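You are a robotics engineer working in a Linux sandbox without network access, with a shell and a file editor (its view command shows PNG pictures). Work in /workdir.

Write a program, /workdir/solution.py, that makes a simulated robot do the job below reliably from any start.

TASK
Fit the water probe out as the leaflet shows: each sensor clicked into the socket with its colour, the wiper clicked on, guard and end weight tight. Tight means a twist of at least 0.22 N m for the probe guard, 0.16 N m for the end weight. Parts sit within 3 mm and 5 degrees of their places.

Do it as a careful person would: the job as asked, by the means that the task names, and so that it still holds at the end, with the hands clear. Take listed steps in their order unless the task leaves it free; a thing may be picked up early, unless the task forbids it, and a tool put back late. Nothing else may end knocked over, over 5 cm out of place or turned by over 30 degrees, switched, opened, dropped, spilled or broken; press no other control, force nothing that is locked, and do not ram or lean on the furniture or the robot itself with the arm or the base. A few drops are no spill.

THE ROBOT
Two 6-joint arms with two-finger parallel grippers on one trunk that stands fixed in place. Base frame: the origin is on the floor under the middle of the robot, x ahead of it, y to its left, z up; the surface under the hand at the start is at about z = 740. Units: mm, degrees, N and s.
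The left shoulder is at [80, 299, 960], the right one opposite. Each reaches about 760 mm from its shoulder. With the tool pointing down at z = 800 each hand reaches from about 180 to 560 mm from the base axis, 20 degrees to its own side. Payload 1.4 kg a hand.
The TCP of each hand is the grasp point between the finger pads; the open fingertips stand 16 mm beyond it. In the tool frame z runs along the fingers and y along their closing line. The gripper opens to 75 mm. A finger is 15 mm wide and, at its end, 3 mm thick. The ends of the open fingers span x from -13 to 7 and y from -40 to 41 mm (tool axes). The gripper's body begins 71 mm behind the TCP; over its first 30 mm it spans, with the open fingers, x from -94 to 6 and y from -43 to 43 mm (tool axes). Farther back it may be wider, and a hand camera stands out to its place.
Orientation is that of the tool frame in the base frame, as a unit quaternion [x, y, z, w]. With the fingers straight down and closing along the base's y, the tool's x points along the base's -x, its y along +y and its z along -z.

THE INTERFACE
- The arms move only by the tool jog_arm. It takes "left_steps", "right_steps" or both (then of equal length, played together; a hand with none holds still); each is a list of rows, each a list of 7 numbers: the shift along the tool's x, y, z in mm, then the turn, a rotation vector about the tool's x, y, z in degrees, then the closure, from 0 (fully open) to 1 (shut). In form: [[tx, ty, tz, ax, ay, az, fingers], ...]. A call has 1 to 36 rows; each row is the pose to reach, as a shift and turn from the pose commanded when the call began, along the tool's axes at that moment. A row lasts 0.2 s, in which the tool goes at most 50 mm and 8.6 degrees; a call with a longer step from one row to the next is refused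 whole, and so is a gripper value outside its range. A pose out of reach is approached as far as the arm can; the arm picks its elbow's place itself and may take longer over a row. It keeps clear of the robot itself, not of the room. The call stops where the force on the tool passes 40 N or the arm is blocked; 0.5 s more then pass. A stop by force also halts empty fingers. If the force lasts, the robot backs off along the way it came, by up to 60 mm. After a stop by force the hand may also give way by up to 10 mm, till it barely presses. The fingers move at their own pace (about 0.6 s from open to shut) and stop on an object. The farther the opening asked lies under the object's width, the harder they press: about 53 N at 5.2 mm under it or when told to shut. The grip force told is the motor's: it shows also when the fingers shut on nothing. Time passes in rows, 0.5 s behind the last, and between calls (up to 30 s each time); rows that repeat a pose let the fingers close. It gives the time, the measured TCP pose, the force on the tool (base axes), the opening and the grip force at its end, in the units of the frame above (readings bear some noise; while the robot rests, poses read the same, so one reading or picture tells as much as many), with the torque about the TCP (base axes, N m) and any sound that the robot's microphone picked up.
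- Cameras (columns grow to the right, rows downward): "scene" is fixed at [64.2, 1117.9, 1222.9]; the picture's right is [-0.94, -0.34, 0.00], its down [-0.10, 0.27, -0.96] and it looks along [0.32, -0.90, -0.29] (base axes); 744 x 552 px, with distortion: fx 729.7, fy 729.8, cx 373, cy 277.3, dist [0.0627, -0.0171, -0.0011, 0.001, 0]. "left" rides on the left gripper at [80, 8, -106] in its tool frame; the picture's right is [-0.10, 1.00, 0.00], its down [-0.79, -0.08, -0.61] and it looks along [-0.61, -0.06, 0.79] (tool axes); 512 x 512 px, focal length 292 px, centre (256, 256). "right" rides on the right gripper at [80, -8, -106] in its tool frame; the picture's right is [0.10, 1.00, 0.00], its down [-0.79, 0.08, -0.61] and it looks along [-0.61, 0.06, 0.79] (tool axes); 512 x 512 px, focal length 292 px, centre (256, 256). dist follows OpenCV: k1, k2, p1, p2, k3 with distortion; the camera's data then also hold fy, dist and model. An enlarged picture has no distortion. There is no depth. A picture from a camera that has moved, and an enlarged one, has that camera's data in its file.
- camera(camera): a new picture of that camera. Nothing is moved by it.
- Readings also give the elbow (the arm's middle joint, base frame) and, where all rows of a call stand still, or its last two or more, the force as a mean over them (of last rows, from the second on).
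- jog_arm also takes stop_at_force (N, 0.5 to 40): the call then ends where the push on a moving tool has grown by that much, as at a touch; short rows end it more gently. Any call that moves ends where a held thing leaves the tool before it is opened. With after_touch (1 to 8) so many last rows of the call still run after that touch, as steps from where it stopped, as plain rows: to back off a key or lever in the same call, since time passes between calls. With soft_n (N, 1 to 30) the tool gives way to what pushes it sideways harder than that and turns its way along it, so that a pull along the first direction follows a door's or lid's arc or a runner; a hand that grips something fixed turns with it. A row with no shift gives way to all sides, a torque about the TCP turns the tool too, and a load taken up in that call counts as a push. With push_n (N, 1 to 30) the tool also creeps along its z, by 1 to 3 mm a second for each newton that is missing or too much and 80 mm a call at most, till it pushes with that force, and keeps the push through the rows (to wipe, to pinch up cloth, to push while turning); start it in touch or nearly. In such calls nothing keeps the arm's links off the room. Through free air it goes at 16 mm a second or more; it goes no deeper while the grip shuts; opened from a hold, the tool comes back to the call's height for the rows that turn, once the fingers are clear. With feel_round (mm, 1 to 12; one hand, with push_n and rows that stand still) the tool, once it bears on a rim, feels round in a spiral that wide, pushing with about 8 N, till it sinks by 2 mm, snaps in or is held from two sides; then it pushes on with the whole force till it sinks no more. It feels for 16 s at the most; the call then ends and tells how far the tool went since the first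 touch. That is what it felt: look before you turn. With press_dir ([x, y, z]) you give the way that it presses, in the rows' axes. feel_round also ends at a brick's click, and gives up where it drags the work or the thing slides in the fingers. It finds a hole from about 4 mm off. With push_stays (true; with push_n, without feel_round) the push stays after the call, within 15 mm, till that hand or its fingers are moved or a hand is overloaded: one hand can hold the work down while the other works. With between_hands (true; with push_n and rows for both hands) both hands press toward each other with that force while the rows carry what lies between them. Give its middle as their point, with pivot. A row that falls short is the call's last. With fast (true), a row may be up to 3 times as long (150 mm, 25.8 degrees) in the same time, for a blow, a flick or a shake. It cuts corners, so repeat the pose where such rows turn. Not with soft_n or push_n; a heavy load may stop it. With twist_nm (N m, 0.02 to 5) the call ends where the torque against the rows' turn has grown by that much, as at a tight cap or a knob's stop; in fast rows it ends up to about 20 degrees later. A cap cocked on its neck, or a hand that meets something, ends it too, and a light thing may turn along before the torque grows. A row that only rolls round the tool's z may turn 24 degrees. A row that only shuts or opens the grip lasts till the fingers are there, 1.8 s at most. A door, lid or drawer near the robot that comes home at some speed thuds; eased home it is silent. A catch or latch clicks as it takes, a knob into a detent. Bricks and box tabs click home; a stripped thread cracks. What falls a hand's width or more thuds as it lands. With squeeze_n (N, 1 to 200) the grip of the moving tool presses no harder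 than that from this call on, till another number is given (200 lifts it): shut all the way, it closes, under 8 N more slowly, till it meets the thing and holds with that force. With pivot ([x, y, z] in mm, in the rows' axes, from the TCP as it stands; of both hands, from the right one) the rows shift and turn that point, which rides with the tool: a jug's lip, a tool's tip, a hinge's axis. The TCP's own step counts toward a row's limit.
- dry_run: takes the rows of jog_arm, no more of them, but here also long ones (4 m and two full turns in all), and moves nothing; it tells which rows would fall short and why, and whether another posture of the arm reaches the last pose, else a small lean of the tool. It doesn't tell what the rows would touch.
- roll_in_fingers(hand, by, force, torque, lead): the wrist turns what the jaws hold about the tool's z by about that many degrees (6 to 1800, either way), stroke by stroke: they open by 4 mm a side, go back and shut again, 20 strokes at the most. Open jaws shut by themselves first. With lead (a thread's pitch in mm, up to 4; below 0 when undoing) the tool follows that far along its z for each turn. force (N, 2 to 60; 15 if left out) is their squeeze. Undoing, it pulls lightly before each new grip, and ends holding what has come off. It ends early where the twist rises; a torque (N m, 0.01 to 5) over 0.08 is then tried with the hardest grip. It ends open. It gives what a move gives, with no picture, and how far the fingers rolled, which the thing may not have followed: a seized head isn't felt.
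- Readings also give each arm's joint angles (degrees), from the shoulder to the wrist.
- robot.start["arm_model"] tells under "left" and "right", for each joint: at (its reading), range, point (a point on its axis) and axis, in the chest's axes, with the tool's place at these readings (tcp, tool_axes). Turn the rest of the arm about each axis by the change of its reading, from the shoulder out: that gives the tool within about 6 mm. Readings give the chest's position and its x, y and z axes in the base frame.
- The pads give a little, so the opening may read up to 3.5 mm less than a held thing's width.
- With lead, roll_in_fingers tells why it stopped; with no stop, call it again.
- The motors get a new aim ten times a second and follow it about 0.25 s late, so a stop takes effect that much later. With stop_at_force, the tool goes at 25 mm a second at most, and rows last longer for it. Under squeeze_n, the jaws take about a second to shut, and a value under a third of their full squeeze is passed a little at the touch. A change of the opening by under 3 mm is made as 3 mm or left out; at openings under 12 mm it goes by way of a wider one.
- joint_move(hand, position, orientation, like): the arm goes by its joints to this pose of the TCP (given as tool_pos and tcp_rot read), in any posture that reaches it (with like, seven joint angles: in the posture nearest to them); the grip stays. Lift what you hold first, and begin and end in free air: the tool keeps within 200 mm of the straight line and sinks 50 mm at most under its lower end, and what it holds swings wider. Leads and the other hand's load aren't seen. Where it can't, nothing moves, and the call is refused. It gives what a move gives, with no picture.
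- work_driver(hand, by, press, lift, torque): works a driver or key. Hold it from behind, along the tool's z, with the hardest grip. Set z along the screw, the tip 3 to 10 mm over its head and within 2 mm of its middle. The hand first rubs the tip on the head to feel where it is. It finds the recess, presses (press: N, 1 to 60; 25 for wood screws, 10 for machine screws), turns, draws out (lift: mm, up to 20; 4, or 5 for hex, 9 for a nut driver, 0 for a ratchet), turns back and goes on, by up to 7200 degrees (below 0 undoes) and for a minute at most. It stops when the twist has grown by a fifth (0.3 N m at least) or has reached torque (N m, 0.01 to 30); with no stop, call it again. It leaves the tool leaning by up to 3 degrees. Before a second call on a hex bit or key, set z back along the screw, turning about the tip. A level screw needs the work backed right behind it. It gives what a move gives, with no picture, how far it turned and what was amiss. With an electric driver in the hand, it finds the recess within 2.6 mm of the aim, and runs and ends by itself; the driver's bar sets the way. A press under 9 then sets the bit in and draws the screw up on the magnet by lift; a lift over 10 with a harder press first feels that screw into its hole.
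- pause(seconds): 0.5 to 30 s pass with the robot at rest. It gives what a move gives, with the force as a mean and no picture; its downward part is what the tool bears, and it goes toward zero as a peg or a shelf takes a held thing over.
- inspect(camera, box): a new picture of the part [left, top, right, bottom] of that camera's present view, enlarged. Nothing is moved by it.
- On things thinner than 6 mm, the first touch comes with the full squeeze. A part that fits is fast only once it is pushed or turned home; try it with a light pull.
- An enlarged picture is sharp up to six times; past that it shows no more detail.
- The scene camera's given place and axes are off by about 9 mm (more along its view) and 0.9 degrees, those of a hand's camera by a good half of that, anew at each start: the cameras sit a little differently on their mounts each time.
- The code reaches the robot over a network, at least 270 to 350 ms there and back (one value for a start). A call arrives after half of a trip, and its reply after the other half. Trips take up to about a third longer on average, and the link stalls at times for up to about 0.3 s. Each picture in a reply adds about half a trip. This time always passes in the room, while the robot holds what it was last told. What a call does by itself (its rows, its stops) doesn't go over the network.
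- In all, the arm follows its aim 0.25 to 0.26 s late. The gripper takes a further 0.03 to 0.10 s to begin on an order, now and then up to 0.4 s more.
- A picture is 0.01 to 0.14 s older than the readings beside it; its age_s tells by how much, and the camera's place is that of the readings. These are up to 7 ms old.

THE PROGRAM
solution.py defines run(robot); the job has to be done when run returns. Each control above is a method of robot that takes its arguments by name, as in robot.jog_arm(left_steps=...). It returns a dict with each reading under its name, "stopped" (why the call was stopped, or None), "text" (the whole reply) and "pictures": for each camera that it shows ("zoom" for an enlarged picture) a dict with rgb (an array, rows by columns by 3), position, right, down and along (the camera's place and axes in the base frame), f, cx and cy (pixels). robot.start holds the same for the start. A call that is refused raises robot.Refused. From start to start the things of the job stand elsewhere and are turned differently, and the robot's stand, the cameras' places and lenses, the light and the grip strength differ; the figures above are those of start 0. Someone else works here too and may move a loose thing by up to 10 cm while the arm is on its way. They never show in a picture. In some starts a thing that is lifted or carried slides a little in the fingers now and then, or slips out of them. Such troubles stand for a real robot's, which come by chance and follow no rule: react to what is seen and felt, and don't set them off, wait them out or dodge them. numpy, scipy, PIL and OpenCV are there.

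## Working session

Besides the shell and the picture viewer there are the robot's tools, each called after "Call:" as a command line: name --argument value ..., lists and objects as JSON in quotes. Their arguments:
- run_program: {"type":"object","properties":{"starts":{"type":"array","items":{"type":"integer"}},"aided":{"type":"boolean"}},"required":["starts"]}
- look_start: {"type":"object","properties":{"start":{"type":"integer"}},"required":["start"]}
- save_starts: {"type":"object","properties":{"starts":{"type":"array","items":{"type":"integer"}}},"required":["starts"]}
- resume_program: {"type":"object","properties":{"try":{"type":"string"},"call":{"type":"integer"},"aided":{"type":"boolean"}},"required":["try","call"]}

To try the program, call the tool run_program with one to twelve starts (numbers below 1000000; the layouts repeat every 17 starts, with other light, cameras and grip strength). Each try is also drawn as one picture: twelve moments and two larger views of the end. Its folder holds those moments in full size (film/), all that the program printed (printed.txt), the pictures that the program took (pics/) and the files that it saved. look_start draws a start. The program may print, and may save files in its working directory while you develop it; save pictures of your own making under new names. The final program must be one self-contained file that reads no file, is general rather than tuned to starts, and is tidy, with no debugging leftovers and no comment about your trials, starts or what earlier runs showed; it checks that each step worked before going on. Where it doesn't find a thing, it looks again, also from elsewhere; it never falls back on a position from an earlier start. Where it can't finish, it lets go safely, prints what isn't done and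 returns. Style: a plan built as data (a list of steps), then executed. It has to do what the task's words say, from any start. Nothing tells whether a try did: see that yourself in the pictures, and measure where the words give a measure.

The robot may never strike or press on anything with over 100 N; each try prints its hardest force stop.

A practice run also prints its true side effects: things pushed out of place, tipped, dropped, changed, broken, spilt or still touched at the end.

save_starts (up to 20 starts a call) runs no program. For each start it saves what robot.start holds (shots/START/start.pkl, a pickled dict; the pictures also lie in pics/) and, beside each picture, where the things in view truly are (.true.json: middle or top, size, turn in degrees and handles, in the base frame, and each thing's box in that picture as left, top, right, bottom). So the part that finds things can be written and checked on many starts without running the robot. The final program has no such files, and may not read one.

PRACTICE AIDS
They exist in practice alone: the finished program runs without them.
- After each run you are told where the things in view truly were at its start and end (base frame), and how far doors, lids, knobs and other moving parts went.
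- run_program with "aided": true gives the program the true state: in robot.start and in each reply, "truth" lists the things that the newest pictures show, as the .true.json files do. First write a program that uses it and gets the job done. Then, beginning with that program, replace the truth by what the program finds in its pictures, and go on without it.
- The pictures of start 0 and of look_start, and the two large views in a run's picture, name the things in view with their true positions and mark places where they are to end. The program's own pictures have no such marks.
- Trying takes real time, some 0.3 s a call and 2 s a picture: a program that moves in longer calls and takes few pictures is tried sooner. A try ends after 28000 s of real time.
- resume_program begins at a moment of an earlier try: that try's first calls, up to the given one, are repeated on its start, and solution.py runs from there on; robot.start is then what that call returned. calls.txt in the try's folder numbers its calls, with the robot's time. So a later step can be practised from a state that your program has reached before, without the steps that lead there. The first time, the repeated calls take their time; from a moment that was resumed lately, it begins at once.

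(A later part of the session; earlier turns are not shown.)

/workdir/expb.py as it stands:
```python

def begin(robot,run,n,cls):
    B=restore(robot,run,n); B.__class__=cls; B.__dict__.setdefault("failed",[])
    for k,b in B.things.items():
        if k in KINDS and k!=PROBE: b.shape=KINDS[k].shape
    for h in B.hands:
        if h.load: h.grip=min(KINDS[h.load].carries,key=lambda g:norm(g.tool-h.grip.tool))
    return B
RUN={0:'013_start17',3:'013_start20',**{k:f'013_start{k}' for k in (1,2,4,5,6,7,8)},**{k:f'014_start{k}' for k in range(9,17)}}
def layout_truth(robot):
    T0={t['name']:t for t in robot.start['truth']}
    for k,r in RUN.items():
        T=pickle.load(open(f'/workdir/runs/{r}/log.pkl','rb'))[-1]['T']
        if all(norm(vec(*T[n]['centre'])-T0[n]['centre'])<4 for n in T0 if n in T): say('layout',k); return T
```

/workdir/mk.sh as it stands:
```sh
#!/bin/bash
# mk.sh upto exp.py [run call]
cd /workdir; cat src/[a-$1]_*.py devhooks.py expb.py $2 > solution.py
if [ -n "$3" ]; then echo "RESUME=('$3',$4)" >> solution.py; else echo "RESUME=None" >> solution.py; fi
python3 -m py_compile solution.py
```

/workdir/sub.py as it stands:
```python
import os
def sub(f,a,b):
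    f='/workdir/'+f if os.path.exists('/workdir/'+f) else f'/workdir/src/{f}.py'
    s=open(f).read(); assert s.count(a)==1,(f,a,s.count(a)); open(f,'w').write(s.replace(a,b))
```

```bash
cd /workdir && cat src/i_plan.py src/j_handle.py; cat t_wb.py t_wg2.py t_w208.py
```

```text
# ------------------------------------------------------------------ choosing hands and grips

HANDY = 10


class Choice:
    """A hand, a grip and the tool pose that takes it, with how comfortable that is and where it is to lead."""

    def __init__(self, ease, hand, grip, tool, goal=None):
        self.ease, self.hand, self.grip, self.tool, self.goal = ease, hand, grip, tool, goal


def backed(tools, back, lift):
    """Tool poses drawn back along the level part of the fingers, and lifted."""
    tools = np.array(tools)
    tools[..., :3, 3] += lift * UP - back * tools[..., :3, 2] * (1, 1, 0)
    return tools


def best_of(choices, failed=()):
    """The most comfortable choice. A hand and grip count less for each time that they are listed as failed."""
    return max((choice for choice in choices if choice.ease > 0), default=None,
               key=lambda choice: choice.ease * 0.6 ** failed.count((choice.hand, choice.grip)))


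def holding(room, hand, name, at, grip, lifts=(30, 60), in_sight=True, near=None):
    """The best way for this hand to hold the part with this grip at a pose, and to go up from there, turned little
    from the tool pose near. The arm is stiffest where the fingers point straight away from its base."""
    part, room = KINDS[name], room.but(name)
    tools = np.array([at @ spin @ grip.tool for spin in part.spins])
    tools = tools[(arm_posture(hand.side, tools, hand.offsets)[0] > 3) & (abs(tools[:, 2, 1]) < 0.6)]
    if near is not None:
        tools = tools[tools[:, :3, 1] @ near[:3, 1] > np.cos(np.radians(14))] if KINDS[name].is_round else tools
    if not len(tools):
        return Choice(-99, hand, grip, None)
    ease = room.plus(name, Body(part.shape, at)).ease(hand, tools, grip.opening)
    for lift in lifts:
        free = ease > 0
        if free.any():
            ease[free] = np.minimum(ease[free], room.ease(hand, backed(tools[free], 0, lift), grip.opening))
    share = 1 - abs(tools[:, 2, 1]) - 0.3 * abs(tools[:, :3, 1] @ unit((at[:3, 3] - arm_base(hand.side)) * (1, 1, 0)))
    if in_sight:
        eyes = backed(tools, 25, 25) @ vec(80, 8 * hand.side, -106, 1)
        share *= np.where(room.screened(apply(at, part.middle) + 4 * UP, eyes[:, :3]), 0.3, 1)
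    ease = np.where(ease > 0, ease * share, ease + share - 1)
    return Choice(ease.max(), hand, grip, tools[ease.argmax()])


def seating(room, hand, name, grip):
    part = KINDS[name]
    lowest = room.things[PROBE].pose @ part.seat @ pose((0, 0, part.let_go))
    return holding(room, hand, name, lowest, grip, (part.gates[0] / 2, part.gates[0] + 20), False)


def picks(room, hands, name, at, seatings):
    """The ways to take the part from this pose that also let it be fitted. seatings caches the latter."""
    for hand in hands:
        for grip in KINDS[name].grips:
            if (hand, grip) not in seatings:
                seatings[hand, grip] = seating(room, hand, name, grip).ease
            if seatings[hand, grip] > 0:
                choice = holding(room, hand, name, at, grip)
                low, high = sorted((choice.ease, seatings[hand, grip]))
                choice.ease = low * (0.8 + high / 120) * (1 - grip.cost / 30)
                yield choice


def free_places(room, name, at, is_bare):
    """Poses on bare table in which the part keeps clear of the other things, the handiest first,
    each with the effort of getting there."""
    part, others = KINDS[name], room.others(name)
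    middle = apply(at, part.middle)
    turns = range(-180, 180, 30) if not part.is_round or at[2, 2] < 0.5 else [0]
    moves = [(norm((x, y)) / 30 + abs(turn) / 60, vec(x, y, 0), turn)
             for x in range(-300, 101, 50) for y in range(-250, 251, 50) for turn in turns]
    for effort, shift, turn in sorted(moves, key=lambda move: move[0]):
        place = shifted(turned(at, turn * UP, middle), shift)
        skin = apply(place, part.shape.skin())
        if is_bare(skin).all() and all(body.shape.distance(apply(inv(body.pose), skin)).min() > 30 for body in others):
            yield place, effort


def on_side(part, at, tool):
    """The pose in which a part that is upside down rests when this tool has tipped it back by a quarter turn."""
    at = turned(at, 90 * np.sign(tool[2, 0]) * -unit(tool[:3, 1] * (1, 1, 0)), apply(at, part.middle))
    return shifted(at, UP * (TABLE - apply(at, part.shape.skin())[:, 2].min()))


def stagings(room, hands, name, at, is_bare, seatings):
    """Ways to carry the part to a pose on the table from which it can be taken to be fitted."""
    carries = [holding(room, hand, name, at, grip) for hand in hands for grip in KINDS[name].carries]
    carries = sorted((carry for carry in carries if carry.ease > 0), key=lambda carry: carry.grip.cost - carry.ease)
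    if not carries:
        return
    rest = on_side(KINDS[name], at, carries[0].tool) if at[2, 2] < -0.5 else at
    for place, effort in free_places(room, name, rest, is_bare):
        onward = best_of(picks(room, hands, name, place, seatings))
        if onward is None or onward.ease < HANDY:
            continue
        for carry in carries[:12]:
            tools = [shifted(place @ inv(at) @ carry.tool, lift * UP) for lift in (0, 30, 60)]
            ease = min(room.but(name).ease(carry.hand, tools, carry.grip.opening).min(), carry.ease, 1.4 * onward.ease)
            if ease > 0:
                yield Choice(ease * (1 - (carry.grip.cost + effort) / 50), carry.hand, carry.grip, carry.tool, place)


def sweeps(room, hands, name, working):
    """The ways to screw the part home: each with the tool pose at which a stroke begins, and the stroke's angle."""
    part, home = KINDS[name], room.things[PROBE].pose @ KINDS[name].seat
    room, seat = room.plus(name, Body(part.shape, home)), home[:3, 3]
    for hand in hands:
        for grip in part.wrenches:
            ahead = azimuth_of(seat - arm_base(hand.side))
            tools = np.array([upright(seat, ahead + turn) @ grip.tool for turn in range(55, -56, -5)])
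            ease = room.ease(hand, tools, 75)
            for least in (16, 6):
                edges = np.flatnonzero(np.diff(np.r_[0, ease > least, 0]))
                for first, end in zip(edges[::2], edges[1::2]):
                    angle = 5 * (end - 1 - first)
                    merit = angle - 90 + 4 * least - 5 * grip.cost + 15 * (hand is working)
                    yield Choice(merit, hand, grip, tools[first], angle)


# ------------------------------------------------------------------ picking up and putting down

TOUCH = 4.5
PINCH = 9


def fit_in_grip(view, part, at, tool, tilt=0.8):
    """Fits a part that the pads hold at about this pose. Returns the agreement, the points tried and the pose."""
    lever = np.eye(6)
    lever[:3, 3:] = np.radians(np.cross(np.eye(3), at[:3, 3] - along(tool, PINCH)).T)
    seen = Body(part.shape, at, lever @ slack((1, 0.3, 1), (tilt, 3, tilt), tool[:3, :3]) @ lever.T
                + slack(0, (0, 0, 0 if part.is_round else 3), at[:3, :3]))
    settle(view, seen, 3)
    return (*view.agreement(seen), seen.pose)


def find_in_grip(view, part, at, tool):
    """Like fit_in_grip, for a part that may have slid and swung far from this pose."""
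    pinch, trials = along(tool, PINCH), []
    shifts = np.array([(x, 0, z) for x in range(-16, 17, 2) for z in range(-10, 21, 2)]) @ tool[:3, :3].T
    for angle in range(-60, 61, 5):
        swung = turned(at, angle * tool[:3, 1], pinch)
        points, _, normal, cues = view.outline(Body(part.shape, swung))
        if len(points) >= 40:
            some, scale = slice(None, None, 1 + len(points) // 120), view.f / np.median(view.depth(points))
            pixels = view.project(points[some] + shifts[:, None])
            scores = edge_score(view, pixels, normal[None, some], cues[some], 0.7 * scale).mean(1)
            trials.append((scores.max() * len(points) ** 0.15, shifted(swung, shifts[scores.argmax()])))

    def merit(result):
        score, count, moved = *result[:2], result[2] @ inv(at)
        return (score - 0.3 - norm(apply(moved, pinch) - pinch) / 150 - norm(rotvec_of(moved)) / 500) * np.sqrt(count)

    likeliest = [swung for _, swung in sorted(trials, key=lambda trial: -trial[0])[:6]]
    return max((fit_in_grip(view, part, trial, tool, 3) for trial in (at, *likeliest)), key=merit)


class Handler(Bench):
    """Picks parts up, carries them and lets them down."""

    def reach(self, hand, goal, within=0.8, tries=3):
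        """A short move. What friction leaves undone is made up for by coming once more from the same side."""
        run_up = shifted(goal, 8 * unit((hand.tool - goal)[:3, 3]))
        for again in range(tries):
            stopped = hand.go(run_up, run_up, goal, stride=8) if again else hand.go(goal, stride=10)
            say("reach", again, (hand.tool - goal)[:3, 3])  # DEV
            if stopped or norm(hand.tool[:3, 3] - goal[:3, 3]) < within:
                return

    def lower(self, hand, goal, step=5):
        """Takes the command straight down to the goal. Ends at a touch: the tool stays behind, or the force grows."""
        hand.aim, before = hand.tool, hand.force
        while hand.aim[2, 3] > goal[2, 3] + 0.1:
            drift = (goal - hand.tool)[:3, 3] * (1, 1, 0)
            drop = min(step, hand.aim[2, 3] - goal[2, 3])
            if hand.move(shifted(hand.aim, 0.4 * drift - drop * UP), stride=4):
                return
            if hand.tool[2, 3] > hand.aim[2, 3] + TOUCH or hand.force[2] > before[2] + 15:
                return hand.ease_off()

    def look_at(self, hand, name, radius):
        """Measures a thing anew within radius (mm) of its place. Returns whether it is there.
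        The outline of a lying shaft is faint against its shadow, and does not tell its height."""
        thing = self.things[name]
        view = hand.view(around(thing, radius / 2))
        score, seen = self.measure(view, name, thing.pose, radius, 1.5, doubt=0.92 * (radius > 9), enough=0.26)
        note("look", view, [Body(thing.shape, seen)], hand, name, round(score, 2), seen[:3, 3], (seen - thing.pose)[:3, 3], rotvec_of(seen @ inv(thing.pose)), true_rel(name))  # DEV
        if name == SHAFT and abs(seen[2, 2]) < 0.5 and score > 0.35:
            score, seen = score + 0.15, at_height_of(thing.pose, seen, KINDS[name], view)
        if score > 0.55:
            thing.pose = seen
        return score > 0.55

    def view_of_load(self, hand, margin):
        view = hand.view(around(Body(KINDS[hand.load].shape, hand.load_pose), margin))
        view.blockers += self.room.others()
        return view

    def look_at_load(self, hand, view=None):
        """Measures how the load sits in the fingers. A heavy one that has slid or swung far is not held well."""
        part, tool, view = KINDS[hand.load], hand.tool, view or self.view_of_load(hand, 0)
        score, count, seen = fit_in_grip(view, part, hand.load_pose, tool)
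        if count < 40:
            return
        if score < 0.78:
            view = self.view_of_load(hand, 18)
            score, count, seen = find_in_grip(view, part, hand.load_pose, tool)
            say("wide")  # DEV
        note("load", view, [Body(part.shape, seen)], hand, hand.load, round(score, 2), (inv(tool) @ seen - hand.held)[:3, 3], rotvec_of(inv(tool) @ seen @ inv(hand.held)), count)  # DEV
        if score > 0.5:
            hand.held = inv(tool) @ seen
        shift, turn = norm((hand.held - hand.taken)[:3, 3]), norm(rotvec_of(hand.held @ inv(hand.taken)))
        if isinstance(part, Screw) and (score <= 0.5 or shift > 5 or turn > 6):
            raise Trouble(f"the {hand.load} has slid in the fingers")

    def stand_off(self, choice, name, back, lift):
        """A pose back from the grip, with a free way to it, from which the camera sees the part well."""
        hand, thing = choice.hand, self.things[name]

        def merit(stand):
            way = self.room.ease(hand, line_of(choice.tool, stand, 10, 90), choice.grip.opening)
            lens = hand.lens(stand)
            seen = len(lens.outline(thing, self.room.others())[0]) / len(lens.outline(thing, whole=True)[0])
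            return min(way.min(), 0) + min(way[-1], 15) / 15 + min(seen, 0.7) - (stand - choice.tool)[2, 3] / 300

        return max((backed(choice.tool, share * back, lift + more) for more in (0, 15, 40) for share in (1, 0.5, 0)),
                   key=merit)

    def pick(self, name, choice):
        hand, grip, part = choice.hand, choice.grip, KINDS[name]
        hand.closure = 1 - grip.opening / 75
        for radius, back, lift in ((25, 45, 60), (6, 25, 15)):
            self.travel(hand, self.stand_off(choice, name, back, lift))
            if not self.look_at(hand, name, 6 if self.is_on_seat(name, 30) else radius):
                self.miss(name)
                raise Trouble(f"the {name} is not where it was")
            sunk = self.sunk(name)
            choice = holding(self.room, hand, name, shifted(self.things[name].pose, sunk), grip, near=choice.tool)
            if choice.ease < -2.5:
                raise Trouble(f"the {name} cannot be reached")
        stand, choice.tool = hand.tool, shifted(choice.tool, -sunk)
        self.reach(hand, choice.tool)
        if name in RODS and abs(self.things[name].pose[2, 2]) < 0.5:
            self.lower(hand, shifted(choice.tool, -12 * UP), step=3)
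        hand.set_gap(0, squeeze_n=part.squeeze)
        say("gripped", hand.gap, (inv(choice.tool) @ hand.tool)[:3, 3])  # DEV
        if hand.gap < 1.5:
            hand.set_gap(grip.opening, squeeze_n=200)
            hand.go(stand)
            self.miss(name)
            raise Trouble(f"the fingers missed the {name}")
        miss = (inv(hand.tool) @ choice.tool)[:3, 3] * (1, 0, 1)
        hand.origin = self.miss(name)
        hand.held = hand.taken = shifted(inv(choice.tool) @ hand.origin, miss)
        hand.load, hand.grip, hand.width = name, grip, hand.gap
        line = hand.tool
        for lift in (12, 42):
            hand.go(shifted(line, lift * UP), stride=10)
        self.look_at_load(hand)

    def let_go(self, hand, at, opening=None):
        """Opens the fingers, leaving the load at this pose, and takes them away."""
        self.things[hand.load], hand.load = Body(KINDS[hand.load].shape, at), None
        hand.set_gap(opening or hand.grip.opening, squeeze_n=200)
        self.withdraw(hand)

    def put_down(self, hand, place):
        """Lets the load down on the table, in this pose."""
        goal = place @ inv(hand.held)
        self.travel(hand, shifted(goal, 40 * UP))
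        with contextlib.suppress(Trouble):
            self.look_at_load(hand)
        middle = KINDS[hand.load].middle
        level = levelled(hand.load_pose, middle)
        place = shifted(level, apply(place, middle) - apply(level, middle))
        goal = place @ inv(hand.held)
        self.reach(hand, shifted(goal, 10 * UP))
        self.lower(hand, shifted(goal, -8 * UP), step=3)
        hand.ease_off()
        self.let_go(hand, place)

    def take(self, name):
        """Picks the part up so that it can be fitted, after setting it down more handily if need be."""
        for hand in self.hands:
            if hand.load == name:
                return hand
        seatings = {}
        for staged in range(3):
            at = shifted(self.things[name].pose, self.sunk(name))
            choice = best_of(picks(self.room, self.hands, name, at, seatings), self.failed)
            if choice is None or choice.ease < HANDY and not staged and self.is_on_table(name):
                ways = stagings(self.room, self.hands, name, at, self.bare_table(), seatings)
                choice = best_of(itertools.islice(ways, 40), self.failed) or choice
            if choice is None:
                break
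            say("choice", name, choice.hand.name, KINDS[name].carries.index(choice.grip), round(choice.ease), choice.goal is not None)  # DEV
            try:
                self.pick(name, choice)
            except Trouble:
                if name in self.things:
                    self.failed.append((choice.hand, choice.grip))
                raise
            if choice.goal is None:
                return choice.hand
            self.put_down(choice.hand, choice.goal)
        self.miss(name)
        raise Trouble(f"neither hand can take the {name}")
exec(open("/workdir/t_ck.py").read())
A=sum((pickle.load(open(f'/workdir/tmp/wg{k}.pkl','rb')) for k in (0,1)),[])
def stat(v,at):
    b=Body(KINDS[WEIGHT].shape,at); p=apply(at,np.reshape(b.shape.blank,(-1,3))); p=p[~v.hidden(p,[b])]
    if not len(p): return 0,0
    r=v.roughness(v.project(p)); g=np.median(abs(v.blurred(1)-v.blurred(2.5)).max(2))
    return round(float(np.percentile(r,85)),2),round(float(g),2)
def mk(png,s):
    P=s['pose']; v=View(dict(rgb=np.array(Image.open(png).convert('RGB')),f=s['f'],cx=s['centre'][0]+.5,cy=s['centre'][1]+.5,position=P[:3,3],right=P[:3,0],down=P[:3,1],along=P[:3,2])); v.blockers=[Body(finger_shape(round(s['gap'])),s['tool'])]; return v
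T=[];F=[]
for a in A:
    t=max(a['res'][2.4],key=lambda t:t[0])
    if t[0]<0.6: continue
    v=mk(a['png'],a)
    if a['d']<45: T.append(stat(v,t[3]))
    elif t[3][1,3]>390 and t[3][0,3]>480: F.append((*stat(v,t[3]),round(t[0],2)))
T=np.array(T); print('T',len(T),np.percentile(T[:,0],[5,50,90,97,100]),np.percentile(T[:,0]/T[:,1],[5,50,90,97,100]))
print('lid',sorted(F))
K=[]
for run in sorted({a['run'] for a in A}):
    L=pickle.load(open(f'/workdir/runs/{run}/log.pkl','rb')); C=pickle.load(open(f'/workdir/runs/{run}/calls.pkl','rb'))
    Fs=sorted(glob.glob(f'/workdir/runs/{run}/pics/*_zoom.json'),key=lambda f:int(f.split('/')[-1].split('_')[0])); I=[c['n'] for c in C if c['control']=='inspect']
    for e in L:
        if e['tag']=='look' and e['name']==WEIGHT and e['score']>0.5: K.append((*stat(mk(Fs[I.index(e['n'])][:-5]+'.png',e),e['poses'][0]),e['score']))
K=np.array(K); print('look',len(K),np.percentile(K[:,0],[5,50,90,97,100]),np.percentile(K[:,0]/K[:,1],[5,50,90,97,100]),'score',np.percentile(K[:,2],[0,5,25,50]))
import pickle,numpy as np
A=sum((pickle.load(open(f'/workdir/tmp/wg{k}.pkl','rb')) for k in (0,1)),[])
print(len(A),'grain',np.percentile([a['grain'] for a in A],[0,10,50,90,100]).round(2),np.percentile([a['g2'] for a in A],[0,10,50,90,100]).round(2))
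def best(a,g,k=4):
    t=max(a['res'][g][:k],key=lambda t:t[0]); return t[0]*t[1],t[2]
for g in (1,1.6,2.4):
  for k in (1,4):
    T=np.array([best(a,g,k) for a in A if a['d']<45]); F=np.array([best(a,g,k)[0] for a in A if a['d']>=45])
    print(g,k,'T',len(T),np.percentile(T[:,0],[5,10,25,50,75]).round(2),'dist',np.percentile(T[:,1],[50,90]).round(),'F',len(F),np.percentile(F,[50,75,90,97,100]).round(2))
from PIL import Image
import sys; sys.path.insert(0,'/workdir'); from mont import mont
F=sorted((a for a in A if a['d']>=45),key=lambda a:-best(a,2.4)[0])[:24]
for a in F: t=max(a['res'][2.4],key=lambda t:t[0]); print('F',a['run'],a['n'],round(t[0],2),round(best(a,1)[0],2),t[3][:3,3].round(),t[3][2,2].round(1),round(a['grain'],2))
T=sorted((a for a in A if a['d']<45),key=lambda a:best(a,2.4)[0])[:14]
for a in T: t=max(a['res'][2.4],key=lambda t:t[0]); print('T',a['run'],a['n'],round(t[0],2),t[1],round(best(a,1)[0],2),round(a['d']),round(t[2]),round(a['grain'],2))
mont([a['png'] for a in F[:12]+T[:12]],'/workdir/tmp/m.png',6,220)
exec(open("/workdir/t_ck.py").read())
R='/workdir/runs/080_start208/pics/'
B=load('081_start208',572)
class Stub:
    def inspect(s,camera,box):
        p=R+'%03d_zoom'%s.q.pop(0); d=json.load(open(p+'.json')); d['rgb']=np.array(Image.open(p+'.png').convert('RGB')); return dict(pictures=dict(zoom=d),text='')
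S=Stub(); B.link.robot=S
def goto(k):
    d=json.load(open(R+'%03d_zoom.json'%k)); P=pose(d['position'],Rotation.from_matrix(np.column_stack([d['right'],d['down'],d['along']])).as_matrix())
    left=np.dot(d['right'],1)[1]
    return P
def setpose(h,k):
    T=goto(k)@inv(B.link.first_mounts[h.name]); r=dict(B.link.reading); r[h.name+'_tool_pos']=T[:3,3]; r[h.name+'_tcp_rot']=Rotation.from_matrix(T[:3,:3]).as_quat(); r[h.name+'_finger_gap']=75; B.link.reading=r
def wide(h,a,b):
    setpose(h,a); S.q=[a,b]; w=h.wide_view(); w.blockers[1:]=B.room.others(); return w
L,Rt=B.hands
if __name__=='__main__':
  B.things.pop(WEIGHT,None); kind=KINDS[WEIGHT]
  for h,a,b,zs in ((Rt,620,621,(622,623,624,625)),(Rt,666,667,(668,669,670,671)),(Rt,745,746,(747,748,749,750)),(Rt,757,758,(759,760,761,762)),(L,676,677,(678,679,680,681))):
    w=wide(h,a,b)
    print('wide',a,[(round(s,2),at[:2,3].round()) for s,at in itertools.islice(scan(w,kind.shape,kind.rests,B.things[PROBE].pose[:3,3],480,kind.grain,kind.cue),8)])
    C=list(B.candidates(w,WEIGHT,True))
    for at,z in zip(C,zs):
        S.q=[z]; sc,seen=B.confirm(h,WEIGHT,at); print('   ',z,apply(at,kind.middle).round(),at[2,2].round(1),'->',round(sc,2),apply(seen,kind.middle).round())
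```

```bash
cd /workdir && cat src/k_fit.py src/l_main.py
```

```text
# ------------------------------------------------------------------ fitting the parts

THREAD_PITCH = 2.0
HARDEST_PUSH = 56
FINGERTIP = vec(6, 0, 16)


class Fitter(Handler):
    """Brings parts to the probe and makes them fast. seat_seen is where the last gauging saw the part's seat."""

    seat_seen = None

    def see_probe(self, hand, also=(), near=None):
        """The probe's pose as this hand sees it from where it is, and the picture, which shows these bodies too.
        near is where it was last seen while the arm is bent by a load."""
        at = self.things[PROBE].pose if near is None else near
        fitted = [KINDS[name] for name in self.fitted]
        whole = Group((self.things[PROBE].shape, pose()), *((part.shape, part.seat) for part in fitted))
        top = max([0] + [part.seat[2, 3] + 2 * part.middle[2] for part in fitted])
        low = min([max(top - 95, -28)] + [(body.pose - at)[2, 3] - 40 for body in also])
        rims = [28 * heading(azimuth) + z * UP for azimuth in range(0, 360, 45) for z in (low, top)]
        for radius, enough in ((6 if near is None else 10, 0.55), (14, 0.55), (10, 0.45)):
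            seen = Body(whole, at, slack(radius, 0.4))
            view = hand.view(np.vstack([apply(at, rims), *map(around, also)]))
            view.blockers += [body for body in self.room.others(PROBE, *self.fitted) if body not in also]
            score = settle(view, seen, radius, also)
            note("probe", view, [seen, *also], hand, hand.load, round(score, 2), (seen.pose - at)[:3, 3], rotvec_of(seen.pose @ inv(at)), fitted=list(self.fitted))  # DEV
            if score > enough:
                view.blockers.append(seen)
                return seen.pose, view
            hand.wait_for_rest()
        raise Trouble("the probe is not to be made out")

    def see_seat(self, hand):
        """Measures the load and its seat in one picture. Returns the seat's pose."""
        part = KINDS[hand.load]
        probe, view = self.see_probe(hand, [Body(part.shape, hand.load_pose)])
        self.look_at_load(hand, view)
        say("rel", rel(hand, probe @ part.seat), true_rel(hand.load))  # DEV
        return probe @ part.seat

    def gauge(self, hand, name, highest, least=0.6):
        """How far above its seat the part sits. If it agrees less than least with the picture, it is missing."""
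        part = KINDS[name]
        probe, view = self.see_probe(hand, [self.things[name]])
        self.seat_seen = seat = probe @ part.seat
        trials = []
        for height, skew in itertools.product(np.arange(0, highest + 1, 1.5), part.skews):
            tilt = 0.4 + norm(skew[:2]) / 4
            trial = Body(part.shape, seat @ pose(height * UP, rotation(skew)), slack((0.5, 0.5, 1), (tilt, tilt, 3)))
            fit(view, trial, (1, 0.7, 0.5, 0.4))
            trials.append((view.agreement(trial)[0] - norm(skew) / 200, inv(seat) @ trial.pose))
        score, off = max(trials, key=lambda trial: trial[0])
        best = Body(part.shape, seat @ off)  # DEV
        note("gauge", view, [best], hand, name, round(view.agreement(best)[0], 2), (inv(seat) @ best.pose)[:3, 3], rotvec_of(inv(seat) @ best.pose), true_rel(name))  # DEV
        if score < least:
            self.miss(name)
            return None
        self.things[name].pose = self.seat_of(name) @ pose(off[2, 3] * UP, off[:3, :3])
        return off[2, 3]

    def tool_for(self, hand, seat, height):
        """The tool pose, turned least from the present one, that holds the load this high above its seat."""
        at, now = seat @ pose((0, 0, height)), hand.load_pose
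        if KINDS[hand.load].is_round:
            at = pose(at[:3, 3], rotation(swing(now[:3, 2], at[:3, 2])) @ now[:3, :3])
        return at @ inv(hand.held)

    def align(self, hand, height):
        """Brings the load this high above its seat. Returns the seat.
        Each correction ends with the same little motion, so that the joints' friction stays alike."""
        for _ in range(6):
            seat = self.see_seat(hand)
            goal = self.tool_for(hand, seat, height)
            off = (goal @ hand.held - hand.load_pose)[:3, 3]
            if norm(off[:2]) < 0.9 and abs(off[2]) < 2.5 and norm(rotvec_of(goal @ inv(hand.tool))) < 1.5:
                break
            hand.go(shifted(goal, 4 * UP + 2 * goal[:3, 1]), goal, stride=5)
        return seat

    def circle(self, hand, about, radius):
        """Bears down lightly and goes round this tool pose, so that the load drops into what it has just missed."""
        bearing = nudged(about, give(hand.side, about, -5 * UP))
        inward = azimuth_of(arm_base(hand.side) - about[:3, 3])
        hand.move(*(shifted(bearing, radius * heading(inward + turn)) for turn in range(-30, 390, 30)), bearing)
        hand.ease_off()

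    def enter(self, hand, seat, gate, below):
        """Lets the load down through one of its gates, and on to below if nothing holds it up.
        What is to drop to its seat only has to be centred, as a fingertip may keep it from going in."""
        part = KINDS[hand.load]
        inside = max(gate - 2, (gate + part.rest) / 2)
        for radius in (0, 2, 3.5, 5, 6.5):
            if radius:
                self.circle(hand, self.tool_for(hand, seat, gate - 2), radius)
            self.lower(hand, self.tool_for(hand, seat, max(below, gate - 12)), step=4)
            say("lowered", gate, radius, round(hand.height_over(seat), 1), hand.force, true_rel(hand.load))  # DEV
            if gate < part.blind:
                if hand.height_over(seat) < gate - 6:
                    return
                seat = shifted(seat, hand.force * (0.08, 0.08, 0))
                continue
            aside, height = hand.off(self.see_seat(hand))
            if aside < (1.2 if part.let_go else 4.5) and (height < inside or part.let_go and radius):
                if below < gate - 12:
                    self.lower(hand, self.tool_for(hand, seat, below), step=12)
                return
            if aside > 2.5:
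                hand.go(self.tool_for(hand, seat, gate + 6), stride=5)
                seat = self.align(hand, gate + 4)
        raise Trouble(f"the {hand.load} does not go in")

    def insert(self, hand):
        """Takes the load over its seat and down through its gates, till it rests."""
        name, part = hand.load, KINDS[hand.load]
        choice = seating(self.room, hand, name, hand.grip)
        if choice.ease <= 0:
            raise Trouble(f"the {name} cannot be brought to its place")
        seat = self.seat_of(name)
        self.travel(hand, shifted(choice.tool, (part.gates[0] + 20 - part.let_go) * UP))
        for gate, below in zip(part.gates, [gate + 4 for gate in part.gates[1:]] + [part.rest - 1.5]):
            if gate > part.blind:
                seat = self.align(hand, gate + 4)
            self.enter(hand, seat, gate, below)

    def press(self, hand):
        """Pushes straight down, harder and harder, till it clicks or gives way; then takes the push back.
        The arm bends more than its readings tell, so the camera keeps the tool on its line.
        Returns whether the load may have latched, as it has not merely slid."""
        line, eased, gone = hand.tool, hand.aim, np.zeros(3)
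        first = probe = self.see_probe(hand)[0]
        try:
            for force in range(4, HARDEST_PUSH, 4):
                harder = nudged(hand.aim, give(hand.side, line, -4 * UP))
                if self.link.heard_click() or hand.move(shifted(harder, -0.8 * gone * (1, 1, 0)), stride=2, turn=1):
                    break
                probe, depth = self.see_probe(hand, near=probe)[0], gone[2]
                gone = (first @ inv(probe) @ hand.tool - line)[:3, 3]
                say("press", force, (hand.tool - line)[:3, 3], "true", gone, hand.force, self.link.heard_click())  # DEV
                if norm(gone[:2]) > 6 or depth - gone[2] > 2:
                    return False
                if force > 8 and depth - gone[2] > 0.65:
                    break
            return True
        finally:
            hand.move(shifted(eased, min(gone[2], 0) * UP), stride=4)

    def resists_pull(self, hand):
        """Whether the load stays where it is at a light pull."""
        line, eased, before = hand.tool, hand.aim, self.see_probe(hand)[0]
        hand.move(shifted(line, 8 * UP), stride=2)
        risen = (before @ inv(self.see_probe(hand, near=before)[0]) @ hand.tool - line)[2, 3]
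        say("pull", round(risen, 2), hand.force, true_rel(hand.load))  # DEV
        hand.move(eased, stride=2)
        return risen < 0.8 and not self.link.heard_pop()

    def look_on_probe(self, name):
        part = KINDS[name]
        choice = best_of(seating(self.room, hand, name, grip) for hand in self.hands for grip in part.grips)
        if choice:
            self.things[name] = Body(part.shape, self.seat_of(name))
            self.travel(choice.hand, self.stand_off(choice, name, 45, 15))
            self.gauge(choice.hand, name, part.gates[-1], least=0.72)

    def look_on_table(self, name):
        self.search([thing for thing in LOOSE if thing not in self.fitted], fallen=name)

    def find_again(self, name):
        """Looks for a part that is not where it was, first where the hands are."""
        at_probe = any(norm((hand.tool - self.seat_of(name))[:2, 3]) < 85 for hand in self.hands)
        for look in (self.look_on_probe, self.look_on_table)[::1 if at_probe else -1]:
            look(name)
            if name in self.things:
                return
        raise Trouble(f"the {name} is nowhere to be seen")

    def height_of(self, hand, name, highest=9):
        height = self.gauge(hand, name, highest)
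        if height is None:
            raise Trouble(f"the {name} is not on the probe")
        return height

    def tamp(self, name):
        """Presses the ring down with a fingertip on either side of the neck. Returns the hand."""
        seat = self.seat_of(name)
        self.things[name] = Body(KINDS[name].shape, seat)
        choice = best_of(holding(self.room, hand, name, seat, grip) for hand in self.hands for grip in TAMPS)
        if choice is None:
            raise Trouble(f"the {name} cannot be reached")
        hand = choice.hand
        hand.closure = 1 - choice.grip.opening / 75
        self.travel(hand, shifted(choice.tool, 28 * UP))
        tool = self.see_probe(hand)[0] @ inv(self.things[PROBE].pose) @ choice.tool
        self.reach(hand, shifted(tool, 24 * UP))
        self.lower(hand, shifted(tool, -11 * UP), step=4)
        hand.go(shifted(tool, 28 * UP), stride=12)
        return hand

    def slip_on(self, name):
        """Lets the ring go over the neck, down which it slides. If it sticks, it is pressed down; if it is cocked
        at the top, it is taken off again."""
        def is_on_neck():
            return self.is_on_seat(name, 25) and angle_between(self.things[name].pose[:3, 2], UP) < 10.5

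        if not is_on_neck():
            hand = self.take(name)
            say("engagement", apply(inv(hand.held), FINGERTIP)[2])  # DEV
            if apply(inv(hand.held), FINGERTIP)[2] < 1.2:
                self.put_down(hand, hand.origin)
                raise Trouble(f"the {name} sits too deep in the fingers")
            self.insert(hand)
            self.let_go(hand, self.seat_of(name), 14)
            height = self.gauge(hand, name, 24)
            if height is not None and not is_on_neck():
                raise Trouble(f"the {name} is cocked")
            if height is not None and height < 1.5:
                return
        if self.height_of(self.tamp(name), name, 24) > 1.5:
            raise Trouble(f"the {name} is stuck on the neck")

    def square_up(self, name):
        """Turns a part that is not round, and the shaft under it, till it points the way that the leaflet shows.
        Which way it points is seen from above."""
        hand = max(self.hands, key=lambda hand: (hand.grip in KINDS[name].grips, hand.tool[2, 3] < 1000))
        hand.closure = 1 - hand.grip.opening / 75
        above = [backed(self.seat_of(name) @ hand.grip.tool, 15, lift) for lift in (72, 64, 56, 48)]
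        for allowed in (2, 2, 2.5, 3, 3.5):
            self.travel(hand, above[np.argmax(self.room.ease(hand, above, hand.grip.opening) > 0)])
            self.height_of(hand, name)
            off = inv(self.seat_of(name)) @ self.things[name].pose
            skew = azimuth_of(off[:3, 0])
            if abs(skew) < allowed:
                return
            hand.go(backed(self.seat_seen @ off @ hand.grip.tool, 15, 25), stride=15)
            tool = self.see_probe(hand)[0] @ KINDS[name].seat @ off @ hand.grip.tool
            self.reach(hand, tool)
            hand.set_gap(0)
            hand.move(turned(hand.aim, -skew * UP, (tool @ inv(hand.grip.tool))[:3, 3]), rest=1)
            hand.set_gap(hand.grip.opening)
            self.withdraw(hand)
        raise Trouble(f"the {name} points the wrong way")

    def push_home(self, name):
        """Sets the part into its socket and presses till it is heard to click or resists a pull.
        A rod that does neither is left standing there, to be gripped anew."""
        hand = self.take(name)
        self.link.sounds = ""
        self.insert(hand)
        for _ in range(5):
            may_hold = self.press(hand)
            clicked = self.link.heard_click()
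            aside, height = (0, 0) if clicked else hand.off(self.see_seat(hand))
            if aside > 4.5 or angle_between(hand.load_pose[:3, 2], UP) > 6 and not clicked:
                break
            if clicked or may_hold and height < 2.5 and self.resists_pull(hand):
                self.let_go(hand, self.seat_of(name))
                if self.height_of(hand, name) < (2 if clicked else 0.9) and not self.link.heard_pop():
                    return
                break
            self.link.sounds = ""
        if hand.load in RODS and aside < 2 and height < 5:
            self.failed.append((hand, hand.grip))
            self.let_go(hand, hand.load_pose)
        raise Trouble(f"the {name} has not clicked in")

    def click_in(self, name):
        if not (self.link.heard_click() and self.is_on_seat(name, 2)):
            self.push_home(name)
        if not KINDS[name].is_round:
            self.square_up(name)
            if self.link.heard_pop():
                raise Trouble(f"the {name} has come loose")

    def turn(self, hand, axis, angle, **options):
        """Turns the command clockwise about the vertical through axis, following the thread down."""
        turns = np.linspace(0, angle, 1 + int(np.ceil(angle / 7)))[1:]
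        return hand.move(*(shifted(turned(hand.aim, -turn * UP, axis), -turn / 360 * THREAD_PITCH * UP)
                           for turn in turns), turn=7.1, **options)

    def tighten(self, hand, axis, twist):
        """Turns on in small steps till the torque has shown well over this twist three times.
        Returns the least of these three readings, or 0."""
        readings = [0, 0]
        for _ in range(10):
            self.turn(hand, axis, 3, rest=2)
            readings = sorted([*readings, hand.twist_about(axis)])
            say("twist", round(hand.twist_about(axis), 2))  # DEV
            if readings[-3] > twist + 0.2:
                return readings[-3]
        return 0

    def screw_on(self, name):
        """Sets the part on its thread, turns it a little so that it stays, and screws it home."""
        part, hand = KINDS[name], None
        if not self.is_on_seat(name, part.rest + 1):
            hand = self.take(name)
            self.insert(hand)
            axis = hand.load_pose[:3, 3]
            ahead = [turned(hand.tool, -turn * UP, axis) for turn in range(5, 50, 5)]
            self.turn(hand, axis, 5 * np.cumprod(self.room.ease(hand, ahead, 75) > 10).sum() + 1)
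            self.let_go(hand, self.seat_of(name) @ pose((0, 0, part.rest)))
        self.screw_home(name, hand)

    def screw_home(self, name, hand):
        """Turns the part stroke by stroke till it is down on its seat and tight.
        If it is tight but seems to stand a little high, further strokes make sure that it goes no deeper."""
        part = KINDS[name]
        sweep = best_of(sweeps(self.room, self.hands, name, hand))
        if sweep is None:
            raise Trouble(f"there is no room to turn the {name}")
        hand, axis = sweep.hand, self.seat_of(name)[:3, 3]
        hand.closure, start = 0, shifted(sweep.tool, part.rest * UP)
        self.travel(hand, backed(start, 50, 10))
        self.reach(hand, backed(start, 15, 0), tries=1)
        twist = tight_strokes = 0
        for _ in range(int(3 * 360 * part.rest / THREAD_PITCH / sweep.goal)):
            hand.wait_for_rest()
            height = self.height_of(hand, name)
            tight_strokes = tight_strokes + 1 if twist else 0
            if twist and height < 0.8 + 0.4 * min(tight_strokes, 3):
                print(f"The {name} is tight at {twist:.2f} N m.")
                return self.withdraw(hand)
            axis = self.seat_seen[:3, 3]
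            start = shifted(sweep.tool, axis - self.seat_of(name)[:3, 3] + height * UP)
            self.reach(hand, start, within=1.2, tries=2)
            hand.set_gap(0, squeeze_n=150 * part.twist + 5)
            stopped = self.turn(hand, axis, sweep.goal, twist_nm=0.3)
            left = sweep.goal - wrap(azimuth_of(start[:3, 1]) - azimuth_of(hand.tool[:3, 1]))
            say("stroke", hand.gap, round(left), round(hand.twist_about(axis), 2), bool(stopped), true_rel(name))  # DEV
            twist = self.tighten(hand, axis, part.twist) if stopped and left > 30 else 0
            hand.set_gap(75)
            back = wrap(azimuth_of(start[:3, 1]) - azimuth_of(hand.tool[:3, 1]))
            way_back = [turned(start, -turn * UP, axis) for turn in np.linspace(back, 0, 2 + int(back / 6))]
            hand.move(*way_back, turn=7.1, rest=1)
        raise Trouble(f"the {name} does not get tight")

    def tick_off(self, name):
        self.fitted.append(name)
        self.things[name].pose = self.seat_of(name)

    def back_out(self, hand):
        """Takes the load straight up, if it is among its gates."""
        aside, height = hand.off(self.seat_of(hand.load))
        rise = KINDS[hand.load].gates[0] + 20 - height
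        if aside < 30 and rise > 0:
            hand.go(shifted(hand.tool, rise * UP), stride=6)

    def get_free(self, afresh=False):
        """Takes the hands out of whatever they were at. A load goes back where it stood, unless it is a light one
        that can be fitted as it is held; afresh gives that grip up too."""
        for hand in self.hands:
            if hand.load:
                self.back_out(hand)
                self.failed += [(hand, hand.grip)] * afresh
                if afresh or isinstance(KINDS[hand.load], Screw) or hand.grip not in KINDS[hand.load].grips:
                    self.put_down(hand, hand.origin)
            elif hand.closure > 0.9:
                hand.set_gap(min(hand.gap + 20, 75), squeeze_n=200)
                self.withdraw(hand)

    def stand_back(self):
        """Puts back what a hand still holds, and parks the hands."""
        for _ in range(3):
            with contextlib.suppress(Trouble):
                self.get_free(afresh=True)
        for hand in self.hands:
            with contextlib.suppress(Trouble):
                self.drive(hand, lookout(hand, 50))


# ------------------------------------------------------------------ the job

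ATTEMPTS = 6
Step = collections.namedtuple("Step", "part action")


def make_plan(probe):
    """The leaflet's steps, for the probe at this pose. Far sockets are filled before near ones."""
    sensors = sorted(SENSORS, key=lambda name: -norm((probe @ KINDS[name].seat)[:3, 3] - arm_base(1)))
    return [Step(RING, Fitter.slip_on),
            *(Step(sensor, Fitter.click_in) for sensor in sensors),
            Step(SHAFT, Fitter.click_in),
            Step(BRUSH, Fitter.click_in),
            Step(GUARD, Fitter.screw_on),
            Step(WEIGHT, Fitter.screw_on)]


def carry_out(bench, step):
    """Does one step of the plan, taking it up again from where things stand if its checks fail."""
    for attempt in range(1, ATTEMPTS + 1):
        checkpoint(bench.link.robot, bench, step.part); say("STEP", step.part, round(_time.process_time()), bench.link.reading["t"])  # DEV
        try:
            bench.get_free(afresh=attempt == 4)
            if step.part not in bench.things and all(hand.load != step.part for hand in bench.hands):
                bench.find_again(step.part)
            step.action(bench, step.part)
            return bench.tick_off(step.part)
        except Trouble as trouble:
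            say("TROUBLE", trouble, true_rel(step.part))  # DEV
            if attempt == ATTEMPTS:
                raise
            print(f"Trying again: {trouble}.")


def run(robot):
    bench = begin(robot, *RESUME, Fitter) if RESUME else Fitter(robot)  # DEV
    try:
        if not RESUME:  # DEV
            bench.get_bearings()
            bench.search(LOOSE)
        for step in make_plan(bench.things[PROBE].pose):
            if step.part in bench.fitted: continue  # DEV
            carry_out(bench, step)
    except Exception as trouble:
        if not isinstance(trouble, Trouble): say(traceback.format_exc()[-900:]); print("CRASH")  # DEV
        print(f"Stopped: {trouble}.")
    bench.stand_back()
    left = [name for name in PARTS if name not in bench.fitted]
    print(f"Not done: {', '.join(left)}." if left else "The probe is fitted out.")
    save_log()  # DEV
```

```bash
cd /workdir && cp -r src src_bak14 && python3 - <<'E'
from sub import sub
sub('c_parts','for z in (-0.1, 21)]','for z in (-0.8, 21.7)]')
E
grep -n "blank" src/*.py; sed -n 1,60p t_ck.py; cat t_wg.py; ./mk.sh l exp0.py; time python3 t_wb.py
```

```text
src/b_shapes.py:3:# A shape holds the edges that a camera can see of a thing, blank points where it sees none, and the solids
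src/b_shapes.py:73:        self.spacing, self.solids, self.flanks, self.fixed, self.blank = spacing, [], [], [], []
src/c_parts.py:93:    shape.blank = [radius * heading(azimuth) + z * UP
src/d_vision.py:63:    def is_blank(self, body):
src/d_vision.py:65:        points = apply(body.pose, np.reshape(body.shape.blank, (-1, 3)))
src/h_look.py:191:                            and wide.is_blank(Body(kind.shape, at)))
src/h_look.py:222:        if score < 0.5 or not view.is_blank(Body(kind.shape, seen)):
"""load a checkpoint offline: B=load('056_start37',384)"""
import glob,sys,os
os.makedirs('/tmp/ckw',exist_ok=True); os.chdir('/tmp/ckw')
src=''.join(open(f).read() for f in sorted(glob.glob('/workdir/src/[a-l]_*.py')))+open('/workdir/devhooks.py').read()+open('/workdir/expb.py').read()
exec(compile(src,'all','exec'),globals())
def load(run,n): return begin(object(),run,n,Fitter)
def logged(run,n,tag=None):
    e=[e for e in pickle.load(open(f'/workdir/runs/{run}/log.pkl','rb')) if e['n']==n and tag in(None,e['tag'])][0]
    rgb=cv2.imdecode(e['jpg'],1)[...,::-1]; P=e['pose']
    v=View(dict(rgb=rgb,f=e['f'],cx=e['centre'][0]+.5,cy=e['centre'][1]+.5,position=P[:3,3],right=P[:3,0],down=P[:3,1],along=P[:3,2]))
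    v.blockers=[Body(finger_shape(round(e['gap'])),e['tool'])]
    return v,e
import json
from PIL import Image
class Replay:
    """robot stub that answers inspect calls from a run's folder"""
    def __init__(s,run,B):
        s.run,s.B=run,B; s.C={c['n']:c for c in pickle.load(open(f'/workdir/runs/{run}/calls.pkl','rb'))}
    def at(s,n):
        s.n=n; k=max(k for k,c in s.C.items() if k<n and 'left_tool_pos' in c['reply']); s.B.link.reading=s.C[k]['reply']; s.B.link.robot=s
    def inspect(s,camera,box):
        F=sorted(glob.glob(f'/workdir/runs/{s.run}/pics/*_zoom.json'),key=lambda f:int(f.split('/')[-1].split('_')[0])); I=[k for k,c in s.C.items() if c['control']=='inspect']; assert len(F)==len(I),(len(F),len(I))
        p=F[I.index(s.n)][:-5]; d=json.load(open(p+'.json')); d['rgb']=np.array(Image.open(p+'.png').convert('RGB')); s.n+=1
        return dict(pictures=dict(zoom=d),text='')
def wides(run):
    return [(c['n'],c['args']['camera']) for c in pickle.load(open(f'/workdir/runs/{run}/calls.pkl','rb')) if c['control']=='inspect' and c['args']['box']==[0,0,256,256]]
exec(open("/workdir/t_ck.py").read())
part=int(sys.argv[1]); S=pickle.load(open('/workdir/tmp/wset.pkl','rb'))
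rng=np.random.default_rng(0)
T=[s for s in S if s['d']<45 and s['score']<0.85 and s['at'][2,2]>0.9 and s['t']['tilt']<20]
F=[s for s in S if s['d']>=60 and s['score']>0.33]; F=sorted(F,key=lambda s:-s['score']); F=F[:60]+[F[i] for i in rng.choice(np.arange(60,len(F)),80,replace=False)]
A=sorted(T+F,key=lambda s:(s['run'],s['n'])); A=A[:len(A)//2] if part==0 else A[len(A)//2:]
cache={}; out=[]
for s in A:
    key=s['run'],s['ck']
    if key not in cache: cache={key:load(*key)}
    B=cache[key]; P=s['pose']
    v0=View(dict(rgb=np.array(Image.open(s['png']).convert('RGB')),f=s['f'],cx=s['centre'][0]+.5,cy=s['centre'][1]+.5,position=P[:3,3],right=P[:3,0],down=P[:3,1],along=P[:3,2]))
    grain=float(np.median(abs(v0.tone-v0.blurred(1)))); g2=float(np.median(np.linalg.norm(v0.blurred(1)-v0.blurred(2.5),axis=2)))
    res={}
    for gain in (1,1.6,2.4):
        v=copy.copy(v0); v.tone=v0.tone*gain; v._blurred={}
        tr=[]
        for sh,radius in ((0,10),(12,6),(24,6),(-12,6)):
            v.blockers=[Body(finger_shape(round(s['gap'])),s['tool'])]
            at=shifted(s['at'],sh*unit((s['at'][:3,3]-v.eye)*(1,1,0)))
            sc,seen=B.measure(v,WEIGHT,at,radius,1,0,0.46) 
            v0.blockers=v.blockers
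            ok=v0.is_blank(Body(KINDS[WEIGHT].shape,seen))
            tr.append((sc,ok,norm(apply(seen,KINDS[WEIGHT].middle)[:2]-vec(*s['t']['centre'][:2])),seen))
        res[gain]=tr
    out.append(dict(s,grain=grain,g2=g2,res=res))
    pickle.dump(out,open(f'/workdir/tmp/wg{part}.pkl','wb'))
print('done',len(A))
T 139 [0.23 0.42 0.65 0.75 0.9 ] [0.92 1.28 1.55 1.66 2.9 ]
lid [(0.72, 0.19, 0.64), (0.79, 0.2, 0.69), (0.86, 0.18, 0.61), (0.86, 0.38, 0.71), (0.86, 0.49, 0.68), (0.91, 0.49, 0.75), (0.99, 0.42, 0.62), (1.01, 0.44, 0.61), (1.02, 0.23, 0.64), (1.02, 0.38, 0.61), (1.02, 0.41, 0.7), (1.03, 0.37, 0.67), (1.04, 0.23, 0.62), (1.04, 0.37, 0.62), (1.13, 0.17, 0.61), (1.14, 0.18, 0.66), (1.15, 0.45, 0.78), (1.16, 0.37, 0.67), (1.18, 0.41, 0.63), (1.19, 0.3, 0.63), (1.21, 0.24, 0.64), (1.33, 0.28, 0.62), (1.34, 0.29, 0.66), (1.4, 0.22, 0.7), (1.41, 0.22, 0.61), (1.42, 0.4, 0.61), (1.47, 0.19, 0.63), (1.5, 0.18, 0.63), (1.55, 0.29, 0.6), (1.55, 0.3, 0.66), (1.61, 0.31, 0.61), (1.63, 0.45, 0.74), (1.68, 0.19, 0.6), (1.8, 0.3, 0.62), (1.82, 0.38, 0.64), (1.83, 0.22, 0.6), (1.88, 0.28, 0.61), (1.91, 0.2, 0.62), (3.49, 0.54, 0.61)]
look 110 [0.23 0.47 0.73 0.81 0.93] [0.97 1.21 1.44 1.62 2.33] score [0.6  0.68 0.82 0.87]
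real	0m15.982s
user	0m14.718s
sys	0m1.045s
```

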